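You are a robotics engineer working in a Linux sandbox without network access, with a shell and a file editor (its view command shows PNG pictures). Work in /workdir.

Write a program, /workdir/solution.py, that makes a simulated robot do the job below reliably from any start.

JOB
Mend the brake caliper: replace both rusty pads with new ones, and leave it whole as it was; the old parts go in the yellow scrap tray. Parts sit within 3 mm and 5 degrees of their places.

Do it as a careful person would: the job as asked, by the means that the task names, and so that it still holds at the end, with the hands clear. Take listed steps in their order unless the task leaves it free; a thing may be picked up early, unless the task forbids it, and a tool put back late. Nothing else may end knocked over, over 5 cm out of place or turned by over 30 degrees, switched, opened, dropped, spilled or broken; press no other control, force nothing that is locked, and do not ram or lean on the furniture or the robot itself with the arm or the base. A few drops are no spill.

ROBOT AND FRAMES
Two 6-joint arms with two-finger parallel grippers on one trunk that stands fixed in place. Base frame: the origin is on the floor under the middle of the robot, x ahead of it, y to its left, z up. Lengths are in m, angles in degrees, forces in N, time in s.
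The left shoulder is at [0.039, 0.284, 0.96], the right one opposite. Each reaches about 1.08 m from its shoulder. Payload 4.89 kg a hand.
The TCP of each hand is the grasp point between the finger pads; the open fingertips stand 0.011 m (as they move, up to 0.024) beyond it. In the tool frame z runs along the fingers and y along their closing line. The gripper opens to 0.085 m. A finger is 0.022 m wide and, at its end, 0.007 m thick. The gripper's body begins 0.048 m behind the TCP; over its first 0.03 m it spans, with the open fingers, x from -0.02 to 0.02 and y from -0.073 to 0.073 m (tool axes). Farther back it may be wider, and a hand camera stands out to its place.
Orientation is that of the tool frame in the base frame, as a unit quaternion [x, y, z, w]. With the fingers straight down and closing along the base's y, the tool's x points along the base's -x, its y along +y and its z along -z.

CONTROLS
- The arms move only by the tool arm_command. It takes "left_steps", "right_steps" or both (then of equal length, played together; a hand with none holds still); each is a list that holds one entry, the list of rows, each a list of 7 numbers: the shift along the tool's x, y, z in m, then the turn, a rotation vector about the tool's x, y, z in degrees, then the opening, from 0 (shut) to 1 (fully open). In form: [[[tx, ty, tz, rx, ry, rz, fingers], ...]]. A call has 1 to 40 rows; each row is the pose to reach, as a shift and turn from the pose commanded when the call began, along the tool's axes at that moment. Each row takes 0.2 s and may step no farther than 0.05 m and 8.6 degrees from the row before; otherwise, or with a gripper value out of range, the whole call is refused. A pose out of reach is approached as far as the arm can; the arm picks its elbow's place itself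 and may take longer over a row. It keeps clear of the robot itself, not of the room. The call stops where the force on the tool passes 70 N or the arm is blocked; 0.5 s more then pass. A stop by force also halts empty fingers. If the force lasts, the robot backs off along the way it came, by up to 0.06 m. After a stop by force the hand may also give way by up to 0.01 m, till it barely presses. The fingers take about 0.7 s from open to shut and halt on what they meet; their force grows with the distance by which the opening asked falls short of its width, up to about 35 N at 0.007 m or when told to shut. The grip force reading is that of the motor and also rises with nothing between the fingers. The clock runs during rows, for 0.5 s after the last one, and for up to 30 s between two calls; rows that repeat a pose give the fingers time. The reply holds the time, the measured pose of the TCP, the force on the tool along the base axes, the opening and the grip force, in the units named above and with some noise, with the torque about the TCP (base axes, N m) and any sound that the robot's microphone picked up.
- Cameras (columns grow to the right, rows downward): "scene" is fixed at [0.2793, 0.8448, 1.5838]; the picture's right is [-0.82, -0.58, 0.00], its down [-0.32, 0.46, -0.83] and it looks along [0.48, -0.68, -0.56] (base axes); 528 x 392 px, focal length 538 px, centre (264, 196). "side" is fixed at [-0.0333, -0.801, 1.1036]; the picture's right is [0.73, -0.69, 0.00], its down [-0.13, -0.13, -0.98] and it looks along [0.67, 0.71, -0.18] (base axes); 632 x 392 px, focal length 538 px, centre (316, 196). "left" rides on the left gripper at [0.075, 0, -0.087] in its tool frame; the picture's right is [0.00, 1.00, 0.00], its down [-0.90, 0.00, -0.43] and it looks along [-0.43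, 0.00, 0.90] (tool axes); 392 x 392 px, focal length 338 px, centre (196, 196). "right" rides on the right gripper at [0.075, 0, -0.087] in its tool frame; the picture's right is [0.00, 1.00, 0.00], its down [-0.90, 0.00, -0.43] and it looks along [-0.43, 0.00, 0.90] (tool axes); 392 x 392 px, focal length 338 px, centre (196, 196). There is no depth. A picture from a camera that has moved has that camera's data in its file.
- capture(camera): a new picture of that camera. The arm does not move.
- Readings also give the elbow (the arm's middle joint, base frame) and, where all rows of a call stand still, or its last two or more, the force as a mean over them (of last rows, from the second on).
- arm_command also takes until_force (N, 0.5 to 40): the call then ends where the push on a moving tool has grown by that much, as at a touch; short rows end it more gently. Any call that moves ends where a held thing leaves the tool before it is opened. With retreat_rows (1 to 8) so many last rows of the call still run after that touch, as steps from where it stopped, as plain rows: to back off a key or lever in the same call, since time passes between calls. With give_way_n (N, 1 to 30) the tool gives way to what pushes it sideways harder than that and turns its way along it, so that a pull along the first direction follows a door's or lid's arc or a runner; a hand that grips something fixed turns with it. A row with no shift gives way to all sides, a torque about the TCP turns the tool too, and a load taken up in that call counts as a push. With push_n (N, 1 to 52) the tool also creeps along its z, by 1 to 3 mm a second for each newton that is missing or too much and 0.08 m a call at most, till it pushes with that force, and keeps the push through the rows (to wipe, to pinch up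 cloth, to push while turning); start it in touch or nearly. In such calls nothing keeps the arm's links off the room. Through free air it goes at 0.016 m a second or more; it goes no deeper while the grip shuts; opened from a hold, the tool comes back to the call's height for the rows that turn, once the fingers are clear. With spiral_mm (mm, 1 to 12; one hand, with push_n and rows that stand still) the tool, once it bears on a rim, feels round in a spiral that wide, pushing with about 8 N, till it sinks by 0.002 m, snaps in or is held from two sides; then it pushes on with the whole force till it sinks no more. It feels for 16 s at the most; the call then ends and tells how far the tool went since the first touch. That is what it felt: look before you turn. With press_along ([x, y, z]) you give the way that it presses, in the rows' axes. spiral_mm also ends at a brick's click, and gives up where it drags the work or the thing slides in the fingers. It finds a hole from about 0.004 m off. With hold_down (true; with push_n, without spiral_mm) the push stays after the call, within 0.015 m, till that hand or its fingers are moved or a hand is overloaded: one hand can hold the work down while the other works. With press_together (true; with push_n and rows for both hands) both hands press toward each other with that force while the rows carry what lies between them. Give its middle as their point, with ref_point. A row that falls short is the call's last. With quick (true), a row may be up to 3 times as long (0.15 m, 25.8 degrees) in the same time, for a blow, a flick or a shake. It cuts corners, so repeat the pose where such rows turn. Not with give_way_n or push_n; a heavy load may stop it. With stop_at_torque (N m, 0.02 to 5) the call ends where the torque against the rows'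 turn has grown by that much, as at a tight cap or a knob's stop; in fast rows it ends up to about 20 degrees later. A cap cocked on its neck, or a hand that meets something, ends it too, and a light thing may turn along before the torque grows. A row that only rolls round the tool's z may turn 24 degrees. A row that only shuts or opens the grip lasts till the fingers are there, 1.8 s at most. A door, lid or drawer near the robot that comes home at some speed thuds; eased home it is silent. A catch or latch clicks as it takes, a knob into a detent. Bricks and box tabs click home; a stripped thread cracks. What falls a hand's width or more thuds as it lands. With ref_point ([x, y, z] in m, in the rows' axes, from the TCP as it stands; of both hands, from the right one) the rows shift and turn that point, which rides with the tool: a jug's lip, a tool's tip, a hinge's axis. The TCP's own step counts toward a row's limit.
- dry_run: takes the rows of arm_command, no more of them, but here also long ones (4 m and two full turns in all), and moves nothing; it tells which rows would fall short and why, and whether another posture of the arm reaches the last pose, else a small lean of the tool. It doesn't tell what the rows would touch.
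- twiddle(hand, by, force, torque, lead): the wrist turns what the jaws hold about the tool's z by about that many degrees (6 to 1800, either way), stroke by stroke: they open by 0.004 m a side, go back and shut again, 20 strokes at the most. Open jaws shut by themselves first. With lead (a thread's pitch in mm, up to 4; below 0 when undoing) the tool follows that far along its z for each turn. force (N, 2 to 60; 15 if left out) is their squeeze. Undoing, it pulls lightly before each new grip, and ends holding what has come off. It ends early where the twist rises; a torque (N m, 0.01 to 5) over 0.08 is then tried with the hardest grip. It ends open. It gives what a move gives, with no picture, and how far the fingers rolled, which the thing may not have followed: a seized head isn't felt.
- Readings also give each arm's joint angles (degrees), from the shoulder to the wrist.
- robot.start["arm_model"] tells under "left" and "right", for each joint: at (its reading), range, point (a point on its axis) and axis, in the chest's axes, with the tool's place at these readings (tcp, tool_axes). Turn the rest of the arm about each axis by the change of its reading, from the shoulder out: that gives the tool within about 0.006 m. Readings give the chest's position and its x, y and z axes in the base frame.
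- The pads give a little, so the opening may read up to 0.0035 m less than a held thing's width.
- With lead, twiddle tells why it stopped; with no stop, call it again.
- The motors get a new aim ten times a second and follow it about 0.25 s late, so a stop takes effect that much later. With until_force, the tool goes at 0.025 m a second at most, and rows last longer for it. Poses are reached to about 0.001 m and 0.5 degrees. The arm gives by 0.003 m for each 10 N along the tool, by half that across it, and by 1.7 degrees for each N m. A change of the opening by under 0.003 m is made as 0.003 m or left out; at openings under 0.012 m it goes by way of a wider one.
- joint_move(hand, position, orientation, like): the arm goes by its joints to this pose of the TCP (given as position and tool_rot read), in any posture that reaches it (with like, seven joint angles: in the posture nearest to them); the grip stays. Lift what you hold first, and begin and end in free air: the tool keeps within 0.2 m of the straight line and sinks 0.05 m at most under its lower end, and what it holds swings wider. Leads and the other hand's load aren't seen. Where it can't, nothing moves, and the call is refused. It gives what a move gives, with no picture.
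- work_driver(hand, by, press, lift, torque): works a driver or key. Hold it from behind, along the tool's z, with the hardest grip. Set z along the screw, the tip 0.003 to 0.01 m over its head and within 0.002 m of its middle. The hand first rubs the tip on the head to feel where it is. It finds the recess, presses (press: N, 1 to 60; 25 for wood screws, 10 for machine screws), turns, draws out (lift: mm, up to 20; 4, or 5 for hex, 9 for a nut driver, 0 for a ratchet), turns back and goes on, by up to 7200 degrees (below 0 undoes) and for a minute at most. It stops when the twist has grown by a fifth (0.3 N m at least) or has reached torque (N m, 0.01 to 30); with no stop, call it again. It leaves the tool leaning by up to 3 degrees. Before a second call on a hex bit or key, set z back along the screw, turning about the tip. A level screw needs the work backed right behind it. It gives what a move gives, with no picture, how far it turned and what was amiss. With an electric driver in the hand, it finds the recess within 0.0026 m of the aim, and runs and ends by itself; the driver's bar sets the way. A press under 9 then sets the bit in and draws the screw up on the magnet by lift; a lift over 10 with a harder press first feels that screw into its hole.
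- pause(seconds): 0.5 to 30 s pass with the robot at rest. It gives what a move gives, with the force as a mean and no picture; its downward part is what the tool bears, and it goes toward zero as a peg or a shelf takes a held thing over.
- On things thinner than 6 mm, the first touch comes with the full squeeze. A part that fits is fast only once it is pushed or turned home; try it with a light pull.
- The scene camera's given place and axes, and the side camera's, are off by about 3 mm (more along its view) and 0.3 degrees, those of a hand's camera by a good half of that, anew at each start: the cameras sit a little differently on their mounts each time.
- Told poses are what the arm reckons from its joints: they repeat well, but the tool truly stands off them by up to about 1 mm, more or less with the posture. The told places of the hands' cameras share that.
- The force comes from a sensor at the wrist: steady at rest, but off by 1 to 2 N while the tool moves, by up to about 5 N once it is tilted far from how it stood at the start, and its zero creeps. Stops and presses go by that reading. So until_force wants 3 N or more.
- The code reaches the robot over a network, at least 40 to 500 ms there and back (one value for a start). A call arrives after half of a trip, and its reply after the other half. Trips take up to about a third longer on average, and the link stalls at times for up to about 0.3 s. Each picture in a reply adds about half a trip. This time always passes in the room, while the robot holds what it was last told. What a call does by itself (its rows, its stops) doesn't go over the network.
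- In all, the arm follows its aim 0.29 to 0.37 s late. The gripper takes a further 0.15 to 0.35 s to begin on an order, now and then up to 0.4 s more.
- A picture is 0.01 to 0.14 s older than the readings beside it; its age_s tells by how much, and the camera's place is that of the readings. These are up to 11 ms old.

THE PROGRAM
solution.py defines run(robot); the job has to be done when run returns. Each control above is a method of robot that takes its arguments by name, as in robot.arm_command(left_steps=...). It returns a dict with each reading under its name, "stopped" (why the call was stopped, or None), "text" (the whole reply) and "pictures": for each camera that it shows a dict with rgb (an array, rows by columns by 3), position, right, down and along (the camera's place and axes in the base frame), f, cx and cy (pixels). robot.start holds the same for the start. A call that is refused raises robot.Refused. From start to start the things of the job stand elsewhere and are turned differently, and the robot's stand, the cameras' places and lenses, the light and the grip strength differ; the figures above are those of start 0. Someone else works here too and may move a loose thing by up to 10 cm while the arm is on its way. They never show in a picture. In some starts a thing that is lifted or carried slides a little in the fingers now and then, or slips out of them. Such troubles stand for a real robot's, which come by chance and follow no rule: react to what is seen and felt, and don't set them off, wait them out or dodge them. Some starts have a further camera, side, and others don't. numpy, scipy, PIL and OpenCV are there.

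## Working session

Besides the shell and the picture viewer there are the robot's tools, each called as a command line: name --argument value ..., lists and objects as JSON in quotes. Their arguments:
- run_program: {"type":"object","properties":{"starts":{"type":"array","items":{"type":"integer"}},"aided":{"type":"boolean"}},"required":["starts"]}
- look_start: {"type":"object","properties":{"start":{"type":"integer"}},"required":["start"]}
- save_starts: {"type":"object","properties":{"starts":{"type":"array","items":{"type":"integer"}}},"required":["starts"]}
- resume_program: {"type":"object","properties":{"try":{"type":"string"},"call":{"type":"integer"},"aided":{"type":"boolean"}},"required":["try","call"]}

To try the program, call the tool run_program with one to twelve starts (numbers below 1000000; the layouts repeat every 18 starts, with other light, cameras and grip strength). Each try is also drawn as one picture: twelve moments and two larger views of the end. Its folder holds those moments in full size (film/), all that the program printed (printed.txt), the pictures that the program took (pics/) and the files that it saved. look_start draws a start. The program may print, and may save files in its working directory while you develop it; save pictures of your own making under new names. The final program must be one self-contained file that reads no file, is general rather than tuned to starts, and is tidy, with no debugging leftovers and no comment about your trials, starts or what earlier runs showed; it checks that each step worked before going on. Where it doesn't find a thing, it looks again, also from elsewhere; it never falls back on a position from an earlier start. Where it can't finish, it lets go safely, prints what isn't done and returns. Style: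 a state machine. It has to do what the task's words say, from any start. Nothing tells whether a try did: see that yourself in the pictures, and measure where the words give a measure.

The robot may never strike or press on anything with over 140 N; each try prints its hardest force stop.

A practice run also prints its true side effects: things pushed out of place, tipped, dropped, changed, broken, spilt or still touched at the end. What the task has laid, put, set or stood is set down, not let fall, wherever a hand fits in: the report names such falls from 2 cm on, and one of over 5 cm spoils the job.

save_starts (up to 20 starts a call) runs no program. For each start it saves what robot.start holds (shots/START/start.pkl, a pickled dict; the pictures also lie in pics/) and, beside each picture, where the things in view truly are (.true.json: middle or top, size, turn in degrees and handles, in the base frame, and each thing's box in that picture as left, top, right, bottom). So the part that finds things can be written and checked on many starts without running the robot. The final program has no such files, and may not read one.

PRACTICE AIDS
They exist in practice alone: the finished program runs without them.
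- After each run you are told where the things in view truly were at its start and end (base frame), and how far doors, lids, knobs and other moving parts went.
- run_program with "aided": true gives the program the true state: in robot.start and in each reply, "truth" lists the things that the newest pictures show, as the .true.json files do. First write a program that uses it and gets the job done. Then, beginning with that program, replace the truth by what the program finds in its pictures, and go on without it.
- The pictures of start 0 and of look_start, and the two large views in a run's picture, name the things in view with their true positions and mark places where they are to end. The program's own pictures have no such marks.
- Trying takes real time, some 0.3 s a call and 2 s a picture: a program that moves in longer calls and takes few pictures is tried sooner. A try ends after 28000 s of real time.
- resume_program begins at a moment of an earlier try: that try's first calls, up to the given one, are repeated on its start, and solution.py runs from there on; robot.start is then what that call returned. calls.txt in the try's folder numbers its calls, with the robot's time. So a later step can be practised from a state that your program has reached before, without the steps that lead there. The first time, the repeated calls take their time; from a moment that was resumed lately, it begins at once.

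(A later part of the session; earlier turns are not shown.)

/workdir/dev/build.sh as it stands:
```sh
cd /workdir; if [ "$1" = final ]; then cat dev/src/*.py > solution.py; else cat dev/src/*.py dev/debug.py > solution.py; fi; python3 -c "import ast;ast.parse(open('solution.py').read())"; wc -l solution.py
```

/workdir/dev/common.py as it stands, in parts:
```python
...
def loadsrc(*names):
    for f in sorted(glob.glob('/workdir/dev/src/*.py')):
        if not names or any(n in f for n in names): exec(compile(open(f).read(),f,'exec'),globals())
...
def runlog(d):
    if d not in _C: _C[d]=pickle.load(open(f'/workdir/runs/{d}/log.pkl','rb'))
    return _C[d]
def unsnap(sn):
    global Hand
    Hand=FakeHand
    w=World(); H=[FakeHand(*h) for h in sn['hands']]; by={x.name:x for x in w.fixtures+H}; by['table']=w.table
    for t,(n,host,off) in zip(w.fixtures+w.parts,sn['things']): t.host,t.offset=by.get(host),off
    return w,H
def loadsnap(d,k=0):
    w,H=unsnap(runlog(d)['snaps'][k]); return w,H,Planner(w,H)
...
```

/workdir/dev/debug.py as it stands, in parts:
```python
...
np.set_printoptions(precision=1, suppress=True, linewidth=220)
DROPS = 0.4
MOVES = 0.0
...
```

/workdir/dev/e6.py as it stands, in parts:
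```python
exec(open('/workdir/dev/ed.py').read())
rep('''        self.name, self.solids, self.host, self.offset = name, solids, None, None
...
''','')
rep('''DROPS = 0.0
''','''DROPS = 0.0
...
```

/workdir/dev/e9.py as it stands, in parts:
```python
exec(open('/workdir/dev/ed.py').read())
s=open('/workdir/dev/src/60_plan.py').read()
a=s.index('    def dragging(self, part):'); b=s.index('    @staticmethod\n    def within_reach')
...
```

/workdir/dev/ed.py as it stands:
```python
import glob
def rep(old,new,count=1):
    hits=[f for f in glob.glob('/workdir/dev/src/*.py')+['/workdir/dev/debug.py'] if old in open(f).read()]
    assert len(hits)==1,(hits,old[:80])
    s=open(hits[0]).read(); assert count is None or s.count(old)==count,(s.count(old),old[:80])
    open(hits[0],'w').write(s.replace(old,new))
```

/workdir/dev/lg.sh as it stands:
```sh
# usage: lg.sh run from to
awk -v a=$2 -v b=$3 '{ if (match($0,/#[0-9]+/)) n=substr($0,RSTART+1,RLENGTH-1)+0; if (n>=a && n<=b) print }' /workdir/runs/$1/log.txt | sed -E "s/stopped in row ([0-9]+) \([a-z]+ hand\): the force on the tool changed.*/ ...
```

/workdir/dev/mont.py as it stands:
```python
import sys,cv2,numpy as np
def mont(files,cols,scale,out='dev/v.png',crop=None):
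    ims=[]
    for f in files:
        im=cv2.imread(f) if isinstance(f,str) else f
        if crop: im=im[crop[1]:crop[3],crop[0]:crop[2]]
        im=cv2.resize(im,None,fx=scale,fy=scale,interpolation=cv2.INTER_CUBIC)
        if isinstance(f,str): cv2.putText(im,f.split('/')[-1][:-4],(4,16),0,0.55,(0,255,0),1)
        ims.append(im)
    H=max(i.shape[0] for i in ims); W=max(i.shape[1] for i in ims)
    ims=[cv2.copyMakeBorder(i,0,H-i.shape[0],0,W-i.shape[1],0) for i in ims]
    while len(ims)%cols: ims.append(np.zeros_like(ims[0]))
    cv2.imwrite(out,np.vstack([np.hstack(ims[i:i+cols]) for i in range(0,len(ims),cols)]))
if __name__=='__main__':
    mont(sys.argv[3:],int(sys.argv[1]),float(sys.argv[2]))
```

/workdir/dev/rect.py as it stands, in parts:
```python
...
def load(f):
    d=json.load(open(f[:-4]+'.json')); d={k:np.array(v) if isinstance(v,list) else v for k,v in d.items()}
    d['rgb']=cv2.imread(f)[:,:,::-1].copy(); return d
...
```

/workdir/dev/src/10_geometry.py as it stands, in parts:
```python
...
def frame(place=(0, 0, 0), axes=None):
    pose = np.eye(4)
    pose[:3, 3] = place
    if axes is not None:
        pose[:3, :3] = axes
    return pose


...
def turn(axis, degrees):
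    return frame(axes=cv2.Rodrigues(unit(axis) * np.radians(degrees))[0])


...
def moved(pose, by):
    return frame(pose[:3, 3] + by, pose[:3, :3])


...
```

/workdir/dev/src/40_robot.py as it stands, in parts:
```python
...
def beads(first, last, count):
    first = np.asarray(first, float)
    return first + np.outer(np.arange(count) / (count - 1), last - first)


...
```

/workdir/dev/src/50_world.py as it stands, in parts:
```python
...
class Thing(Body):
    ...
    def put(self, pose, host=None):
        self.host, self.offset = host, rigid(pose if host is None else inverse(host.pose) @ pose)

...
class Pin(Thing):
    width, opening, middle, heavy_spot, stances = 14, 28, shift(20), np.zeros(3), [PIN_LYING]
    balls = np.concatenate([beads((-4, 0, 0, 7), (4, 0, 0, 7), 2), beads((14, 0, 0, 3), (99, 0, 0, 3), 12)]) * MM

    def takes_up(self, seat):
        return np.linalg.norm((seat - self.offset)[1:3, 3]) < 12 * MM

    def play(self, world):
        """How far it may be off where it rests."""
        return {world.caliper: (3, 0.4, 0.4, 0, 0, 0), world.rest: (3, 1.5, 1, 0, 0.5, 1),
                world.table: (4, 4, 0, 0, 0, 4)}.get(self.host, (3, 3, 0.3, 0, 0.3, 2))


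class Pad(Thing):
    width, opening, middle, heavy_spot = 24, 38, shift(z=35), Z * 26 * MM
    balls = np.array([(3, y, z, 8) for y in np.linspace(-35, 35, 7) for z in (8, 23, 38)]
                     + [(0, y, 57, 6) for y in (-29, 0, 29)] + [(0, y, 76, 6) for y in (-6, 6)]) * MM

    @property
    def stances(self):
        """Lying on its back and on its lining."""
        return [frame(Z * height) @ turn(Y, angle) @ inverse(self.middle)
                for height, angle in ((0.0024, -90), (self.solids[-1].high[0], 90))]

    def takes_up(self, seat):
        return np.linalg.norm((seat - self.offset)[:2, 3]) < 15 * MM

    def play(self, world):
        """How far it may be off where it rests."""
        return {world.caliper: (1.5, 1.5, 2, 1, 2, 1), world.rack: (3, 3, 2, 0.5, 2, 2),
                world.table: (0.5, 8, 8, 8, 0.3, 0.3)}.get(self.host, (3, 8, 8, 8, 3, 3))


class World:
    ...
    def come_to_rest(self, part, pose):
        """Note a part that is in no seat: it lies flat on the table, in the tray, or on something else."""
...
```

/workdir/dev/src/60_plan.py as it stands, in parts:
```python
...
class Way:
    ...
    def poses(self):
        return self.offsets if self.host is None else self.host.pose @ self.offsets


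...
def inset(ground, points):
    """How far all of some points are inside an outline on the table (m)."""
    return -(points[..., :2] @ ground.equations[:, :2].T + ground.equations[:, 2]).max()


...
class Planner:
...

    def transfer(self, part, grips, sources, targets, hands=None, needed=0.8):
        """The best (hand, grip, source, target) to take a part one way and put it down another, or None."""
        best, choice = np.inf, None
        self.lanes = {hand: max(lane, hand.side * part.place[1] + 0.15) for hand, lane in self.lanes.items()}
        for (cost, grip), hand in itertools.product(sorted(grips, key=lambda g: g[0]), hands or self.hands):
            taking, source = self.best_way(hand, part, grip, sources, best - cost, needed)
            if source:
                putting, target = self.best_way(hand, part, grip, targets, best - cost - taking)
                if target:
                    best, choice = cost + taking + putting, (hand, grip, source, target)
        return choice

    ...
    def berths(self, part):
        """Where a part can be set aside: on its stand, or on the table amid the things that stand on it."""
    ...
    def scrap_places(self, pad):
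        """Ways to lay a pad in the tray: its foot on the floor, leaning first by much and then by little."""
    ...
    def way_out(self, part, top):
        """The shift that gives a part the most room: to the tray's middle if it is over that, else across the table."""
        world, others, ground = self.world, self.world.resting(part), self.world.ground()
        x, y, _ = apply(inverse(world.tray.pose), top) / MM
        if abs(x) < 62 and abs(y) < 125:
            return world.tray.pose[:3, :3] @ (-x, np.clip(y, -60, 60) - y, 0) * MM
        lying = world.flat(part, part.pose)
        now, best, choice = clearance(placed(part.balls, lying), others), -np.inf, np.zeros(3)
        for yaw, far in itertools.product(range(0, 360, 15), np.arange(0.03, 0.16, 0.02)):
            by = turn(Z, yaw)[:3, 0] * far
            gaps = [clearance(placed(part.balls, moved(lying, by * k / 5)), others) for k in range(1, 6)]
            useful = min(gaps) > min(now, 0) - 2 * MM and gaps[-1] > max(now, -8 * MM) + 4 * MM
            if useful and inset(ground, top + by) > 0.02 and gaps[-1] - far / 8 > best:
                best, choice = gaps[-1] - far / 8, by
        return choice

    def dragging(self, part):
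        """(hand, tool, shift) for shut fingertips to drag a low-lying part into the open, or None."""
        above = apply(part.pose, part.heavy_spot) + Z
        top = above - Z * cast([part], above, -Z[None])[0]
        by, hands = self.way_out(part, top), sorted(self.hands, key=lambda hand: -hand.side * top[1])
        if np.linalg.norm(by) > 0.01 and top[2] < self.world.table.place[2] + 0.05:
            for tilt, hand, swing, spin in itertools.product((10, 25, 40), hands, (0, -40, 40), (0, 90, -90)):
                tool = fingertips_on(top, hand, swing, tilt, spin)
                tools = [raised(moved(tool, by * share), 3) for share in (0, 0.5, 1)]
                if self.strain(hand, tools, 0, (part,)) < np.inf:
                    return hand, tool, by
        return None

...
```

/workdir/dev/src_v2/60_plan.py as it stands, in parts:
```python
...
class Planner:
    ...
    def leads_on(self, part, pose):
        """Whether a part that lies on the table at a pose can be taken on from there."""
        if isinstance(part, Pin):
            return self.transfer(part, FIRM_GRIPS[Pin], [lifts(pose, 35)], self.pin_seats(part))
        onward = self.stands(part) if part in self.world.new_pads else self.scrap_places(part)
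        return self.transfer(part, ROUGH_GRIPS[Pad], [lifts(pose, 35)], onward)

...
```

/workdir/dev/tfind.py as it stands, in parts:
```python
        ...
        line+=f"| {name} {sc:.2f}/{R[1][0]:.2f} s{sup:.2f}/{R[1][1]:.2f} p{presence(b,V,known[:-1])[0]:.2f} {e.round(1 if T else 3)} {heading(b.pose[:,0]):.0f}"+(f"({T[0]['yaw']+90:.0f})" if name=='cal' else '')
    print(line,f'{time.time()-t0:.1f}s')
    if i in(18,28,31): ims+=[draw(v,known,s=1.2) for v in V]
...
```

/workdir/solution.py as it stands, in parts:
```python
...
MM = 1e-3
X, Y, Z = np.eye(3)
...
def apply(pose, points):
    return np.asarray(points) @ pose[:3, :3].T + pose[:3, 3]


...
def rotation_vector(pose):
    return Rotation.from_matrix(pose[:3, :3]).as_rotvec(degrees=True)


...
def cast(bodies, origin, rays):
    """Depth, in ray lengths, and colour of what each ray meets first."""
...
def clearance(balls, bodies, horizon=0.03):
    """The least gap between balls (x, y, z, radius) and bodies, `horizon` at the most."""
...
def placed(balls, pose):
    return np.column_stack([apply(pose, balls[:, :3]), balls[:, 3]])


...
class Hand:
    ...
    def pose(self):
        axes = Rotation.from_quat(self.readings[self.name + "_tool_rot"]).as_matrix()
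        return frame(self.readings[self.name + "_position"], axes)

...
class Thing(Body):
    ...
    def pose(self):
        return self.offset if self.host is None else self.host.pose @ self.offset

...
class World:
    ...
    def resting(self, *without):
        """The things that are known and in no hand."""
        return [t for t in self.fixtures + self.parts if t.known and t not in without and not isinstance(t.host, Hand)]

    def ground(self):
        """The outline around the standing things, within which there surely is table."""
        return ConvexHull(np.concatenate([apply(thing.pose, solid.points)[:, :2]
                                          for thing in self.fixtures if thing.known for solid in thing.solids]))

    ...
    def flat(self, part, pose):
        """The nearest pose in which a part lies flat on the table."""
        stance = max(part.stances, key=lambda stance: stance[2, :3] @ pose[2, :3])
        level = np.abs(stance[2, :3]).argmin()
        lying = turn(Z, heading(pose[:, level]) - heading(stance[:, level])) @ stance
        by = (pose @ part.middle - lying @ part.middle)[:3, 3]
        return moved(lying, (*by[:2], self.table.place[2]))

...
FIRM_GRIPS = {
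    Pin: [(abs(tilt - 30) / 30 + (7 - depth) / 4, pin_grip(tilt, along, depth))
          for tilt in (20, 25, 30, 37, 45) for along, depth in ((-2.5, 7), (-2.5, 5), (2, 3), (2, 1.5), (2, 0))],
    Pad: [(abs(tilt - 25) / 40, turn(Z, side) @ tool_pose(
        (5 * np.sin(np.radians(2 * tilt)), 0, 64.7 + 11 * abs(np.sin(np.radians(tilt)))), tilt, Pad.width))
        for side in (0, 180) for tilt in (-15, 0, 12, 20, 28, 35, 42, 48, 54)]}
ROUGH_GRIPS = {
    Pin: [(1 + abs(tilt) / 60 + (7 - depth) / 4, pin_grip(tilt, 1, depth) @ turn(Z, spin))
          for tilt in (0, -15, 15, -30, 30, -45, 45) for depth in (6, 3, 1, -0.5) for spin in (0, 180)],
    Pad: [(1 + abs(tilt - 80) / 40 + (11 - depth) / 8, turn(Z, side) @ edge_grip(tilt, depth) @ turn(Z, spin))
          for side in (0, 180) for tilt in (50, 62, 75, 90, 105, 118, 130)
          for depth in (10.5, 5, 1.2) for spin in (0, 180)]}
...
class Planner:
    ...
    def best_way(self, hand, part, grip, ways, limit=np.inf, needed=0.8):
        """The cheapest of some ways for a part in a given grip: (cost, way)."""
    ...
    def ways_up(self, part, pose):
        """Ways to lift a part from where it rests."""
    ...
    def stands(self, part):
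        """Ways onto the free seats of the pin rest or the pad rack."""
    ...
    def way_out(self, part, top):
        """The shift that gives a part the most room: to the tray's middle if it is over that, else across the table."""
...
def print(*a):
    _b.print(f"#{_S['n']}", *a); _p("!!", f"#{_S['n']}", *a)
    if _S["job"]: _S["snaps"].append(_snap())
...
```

run_program --starts '[360,361,362,363,364,365]' --aided true

```text
start 360: the program ran to its end; ended at 562 s after 203 calls; force stops 0; side effects: none; picture: runs/025_start360/film.png
truly, at the start (base frame, m): red caliper middle [0.899, -0.058, 0.784], turned -68.0 degrees; new blue pad middle [0.842, 0.19, 0.787], turned -90.0 degrees; new blue pad middle [0.778, 0.19, 0.787], turned 90.0 degrees; pad pin middle [0.883, -0.036, 0.82], turned -68.0 degrees; pad pin middle [0.902, -0.085, 0.82], turned -68.0 degrees; rusty pad middle [0.92, -0.049, 0.807], turned -68.0 degrees; rusty pad middle [0.878, -0.066, 0.807], turned 112.0 degrees; scrap top [0.703, -0.03, 0.744], turned -90.0 degrees; yellow scrap tray middle [0.703, -0.03, 0.754], turned -90.0 degrees
truly, at the end (base frame, m): red caliper middle [0.9, -0.058, 0.784], turned -68.0 degrees; new blue pad middle [0.917, -0.051, 0.807], turned -68.0 degrees; new blue pad middle [0.882, -0.065, 0.807], turned 112.0 degrees; pad pin middle [0.884, -0.036, 0.82], turned -68.0 degrees; pad pin middle [0.903, -0.085, 0.82], turned -68.0 degrees; rusty pad middle [0.703, 0.016, 0.748], turned 180.0 degrees; rusty pad middle [0.703, -0.079, 0.748], turned 0.0 degrees; scrap top [0.703, -0.03, 0.744], turned -90.0 degrees
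#203 Both pads are changed.

start 361: the program ran to its end; ended at 1181 s after 401 calls; force stops 0; side effects: bp worn1 was dropped, not set down; picture: runs/025_start361/film.png
truly, at the start (base frame, m): red caliper middle [0.903, -0.129, 0.784], turned -109.0 degrees; new blue pad middle [0.842, 0.09, 0.787], turned -90.0 degrees; new blue pad middle [0.778, 0.09, 0.787], turned 90.0 degrees; pad pin middle [0.905, -0.102, 0.82], turned -109.0 degrees; pad pin middle [0.888, -0.151, 0.82], turned -109.0 degrees; rusty pad middle [0.924, -0.137, 0.807], turned -109.0 degrees; rusty pad middle [0.882, -0.122, 0.807], turned 71.0 degrees; scrap top [0.703, -0.13, 0.744], turned -90.0 degrees; yellow scrap tray middle [0.703, -0.13, 0.754], turned -90.0 degrees
truly, at the end (base frame, m): red caliper middle [0.904, -0.129, 0.784], turned -109.0 degrees; new blue pad middle [0.921, -0.135, 0.807], turned -109.0 degrees; new blue pad middle [0.886, -0.123, 0.807], turned 71.0 degrees; pad pin middle [0.905, -0.102, 0.82], turned -109.0 degrees; pad pin middle [0.888, -0.152, 0.82], turned -109.0 degrees; rusty pad middle [0.701, -0.114, 0.753], turned -6.0 degrees; rusty pad middle [0.703, -0.068, 0.748], turned 0.0 degrees; scrap top [0.703, -0.13, 0.744], turned -90.0 degrees
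#34 draw_pin: the pin slipped out of the fingers
#121 (let fall)
#124 scrap_pad: the rusty pad slipped out of the fingers
#175 (let fall)
#178 fit_pad: the new pad slipped out of the fingers
#229 (let fall)
#232 thread_pin: the pin slipped out of the fingers
#252 thread_pin: the pin was hemmed in
#287 thread_pin: the fingers missed the pin
#307 thread_pin: the pin was hemmed in
#401 Both pads are changed.

start 362: the program ran to its end; ended at 1794 s after 612 calls; force stops 0; side effects: bp worn2 on the floor; bp worn2 was dropped, not set down; picture: runs/025_start362/film.png
truly, at the start (base frame, m): red caliper middle [0.896, -0.055, 0.784], turned -69.0 degrees; new blue pad middle [0.842, 0.14, 0.787], turned -90.0 degrees; new blue pad middle [0.778, 0.14, 0.787], turned 90.0 degrees; pad pin middle [0.88, -0.033, 0.82], turned -69.0 degrees; pad pin middle [0.898, -0.082, 0.82], turned -69.0 degrees; rusty pad middle [0.917, -0.047, 0.807], turned -69.0 degrees; rusty pad middle [0.874, -0.063, 0.807], turned 111.0 degrees; scrap top [0.703, -0.08, 0.744], turned -90.0 degrees; yellow scrap tray middle [0.703, -0.08, 0.754], turned -90.0 degrees
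truly, at the end (base frame, m): red caliper middle [0.896, -0.055, 0.784], turned -69.0 degrees; new blue pad middle [0.842, 0.14, 0.787], turned -90.0 degrees; new blue pad middle [0.778, 0.14, 0.787], turned 90.0 degrees; pad pin middle [0.821, -0.271, 0.761], turned -90.0 degrees; pad pin middle [0.82, -0.31, 0.761], turned -90.0 degrees; rusty pad middle [0.917, -0.047, 0.807], turned -69.0 degrees; rusty pad middle [0.025, -0.369, 0.004], turned 69.0 degrees; scrap top [0.702, -0.078, 0.744], turned -90.0 degrees
#75 (let fall)
#78 scrap_pad: the rusty pad slipped out of the fingers
#117 survey: the rusty pad isn't to be seen
#155 survey: the rusty pad isn't to be seen
#193 survey: the rusty pad isn't to be seen
#231 survey: the rusty pad isn't to be seen
#269 survey: the rusty pad isn't to be seen
#307 survey: the rusty pad isn't to be seen
#345 survey: the rusty pad isn't to be seen
#383 survey: the rusty pad isn't to be seen
#421 survey: the rusty pad isn't to be seen
#459 survey: the rusty pad isn't to be seen
#497 survey: the rusty pad isn't to be seen
#535 survey: the rusty pad isn't to be seen
#573 survey: the rusty pad isn't to be seen
#611 survey: the rusty pad isn't to be seen
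#612 Not done: 2 rusty pad(s) not in the tray, 2 new pad(s) not fitted, 2 pin(s) not home.

start 363: the program ran to its end; ended at 597 s after 215 calls; force stops 0; side effects: bp worn2 was dropped, not set down; picture: runs/025_start363/film.png
truly, at the start (base frame, m): red caliper middle [0.871, -0.117, 0.784], turned -94.0 degrees; new blue pad middle [0.842, 0.14, 0.787], turned -90.0 degrees; new blue pad middle [0.778, 0.14, 0.787], turned 90.0 degrees; pad pin middle [0.866, -0.09, 0.82], turned -94.0 degrees; pad pin middle [0.862, -0.142, 0.82], turned -94.0 degrees; rusty pad middle [0.894, -0.118, 0.807], turned -94.0 degrees; rusty pad middle [0.849, -0.115, 0.807], turned 86.0 degrees; scrap top [0.703, -0.08, 0.744], turned -90.0 degrees; yellow scrap tray middle [0.703, -0.08, 0.754], turned -90.0 degrees
truly, at the end (base frame, m): red caliper middle [0.872, -0.117, 0.784], turned -94.0 degrees; new blue pad middle [0.891, -0.119, 0.807], turned -94.0 degrees; new blue pad middle [0.853, -0.116, 0.807], turned 86.0 degrees; pad pin middle [0.867, -0.09, 0.82], turned -95.0 degrees; pad pin middle [0.863, -0.142, 0.82], turned -94.0 degrees; rusty pad middle [0.703, -0.141, 0.752], turned 0.0 degrees; rusty pad middle [0.697, -0.057, 0.748], turned 169.0 degrees; scrap top [0.703, -0.08, 0.744], turned -90.0 degrees
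#75 (let fall)
#78 scrap_pad: the rusty pad slipped out of the fingers
#215 Both pads are changed.

start 364: the program ran to its end; ended at 889 s after 316 calls; force stops 0; side effects: none; picture: runs/025_start364/film.png
truly, at the start (base frame, m): red caliper middle [0.874, 0.115, 0.784], turned -17.0 degrees; new blue pad middle [0.66, 0.042, 0.787], turned 0.0 degrees; new blue pad middle [0.66, -0.022, 0.787], turned 180.0 degrees; pad pin middle [0.847, 0.116, 0.82], turned -17.0 degrees; pad pin middle [0.897, 0.101, 0.82], turned -17.0 degrees; rusty pad middle [0.881, 0.137, 0.807], turned -17.0 degrees; rusty pad middle [0.867, 0.094, 0.807], turned 163.0 degrees; scrap top [0.88, -0.097, 0.744], turned 0.0 degrees; brake pad leaflet middle [0.831, 0.365, 0.873], turned 5.0 degrees; yellow scrap tray middle [0.88, -0.097, 0.754], turned 0.0 degrees
truly, at the end (base frame, m): red caliper middle [0.874, 0.115, 0.784], turned -17.0 degrees; new blue pad middle [0.879, 0.134, 0.807], turned -17.0 degrees; new blue pad middle [0.789, 0.008, 0.747], turned 167.0 degrees; pad pin middle [0.696, 0.184, 0.745], turned 0.0 degrees; pad pin middle [0.758, 0.175, 0.745], turned -5.0 degrees; rusty pad middle [0.832, -0.098, 0.748], turned 180.0 degrees; rusty pad middle [0.927, -0.098, 0.748], turned 0.0 degrees; scrap top [0.88, -0.097, 0.744], turned 0.0 degrees
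#37 (let fall)
#40 set_aside: the pin slipped out of the fingers
#129 (let fall)
#132 fit_pad: the new pad slipped out of the fingers
#147 fit_pad: no hand can take the new pad to its place
#161 fit_pad: no hand can take the new pad to its place
#175 fit_pad: no hand can take the new pad to its place
#189 fit_pad: no hand can take the new pad to its place
#203 fit_pad: no hand can take the new pad to its place
#217 fit_pad: no hand can take the new pad to its place
#231 fit_pad: no hand can take the new pad to its place
#245 fit_pad: no hand can take the new pad to its place
#259 fit_pad: no hand can take the new pad to its place
#273 fit_pad: no hand can take the new pad to its place
#287 fit_pad: no hand can take the new pad to its place
#301 fit_pad: no hand can take the new pad to its place
#315 fit_pad: no hand can take the new pad to its place
#316 Not done: 0 rusty pad(s) not in the tray, 1 new pad(s) not fitted, 2 pin(s) not home.

start 365: the program ran to its end; ended at 529 s after 212 calls; force stops 0; side effects: none; picture: runs/025_start365/film.png
truly, at the start (base frame, m): red caliper middle [0.901, -0.158, 0.784], turned -120.0 degrees; new blue pad middle [0.842, 0.09, 0.787], turned -90.0 degrees; new blue pad middle [0.778, 0.09, 0.787], turned 90.0 degrees; pad pin middle [0.907, -0.132, 0.82], turned -120.0 degrees; pad pin middle [0.881, -0.177, 0.82], turned -120.0 degrees; rusty pad middle [0.92, -0.17, 0.807], turned -120.0 degrees; rusty pad middle [0.881, -0.147, 0.807], turned 60.0 degrees; scrap top [0.703, -0.13, 0.744], turned -90.0 degrees; yellow scrap tray middle [0.703, -0.13, 0.754], turned -90.0 degrees
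truly, at the end (base frame, m): red caliper middle [0.901, -0.158, 0.784], turned -120.0 degrees; new blue pad middle [0.917, -0.168, 0.807], turned -120.0 degrees; new blue pad middle [0.885, -0.149, 0.807], turned 60.0 degrees; pad pin middle [0.908, -0.132, 0.82], turned -121.0 degrees; pad pin middle [0.882, -0.177, 0.82], turned -120.0 degrees; rusty pad middle [0.703, -0.175, 0.748], turned 0.0 degrees; rusty pad middle [0.702, -0.084, 0.748], turned 0.0 degrees; scrap top [0.703, -0.13, 0.744], turned -90.0 degrees
#40 (let fall)
#212 Both pads are changed.
```

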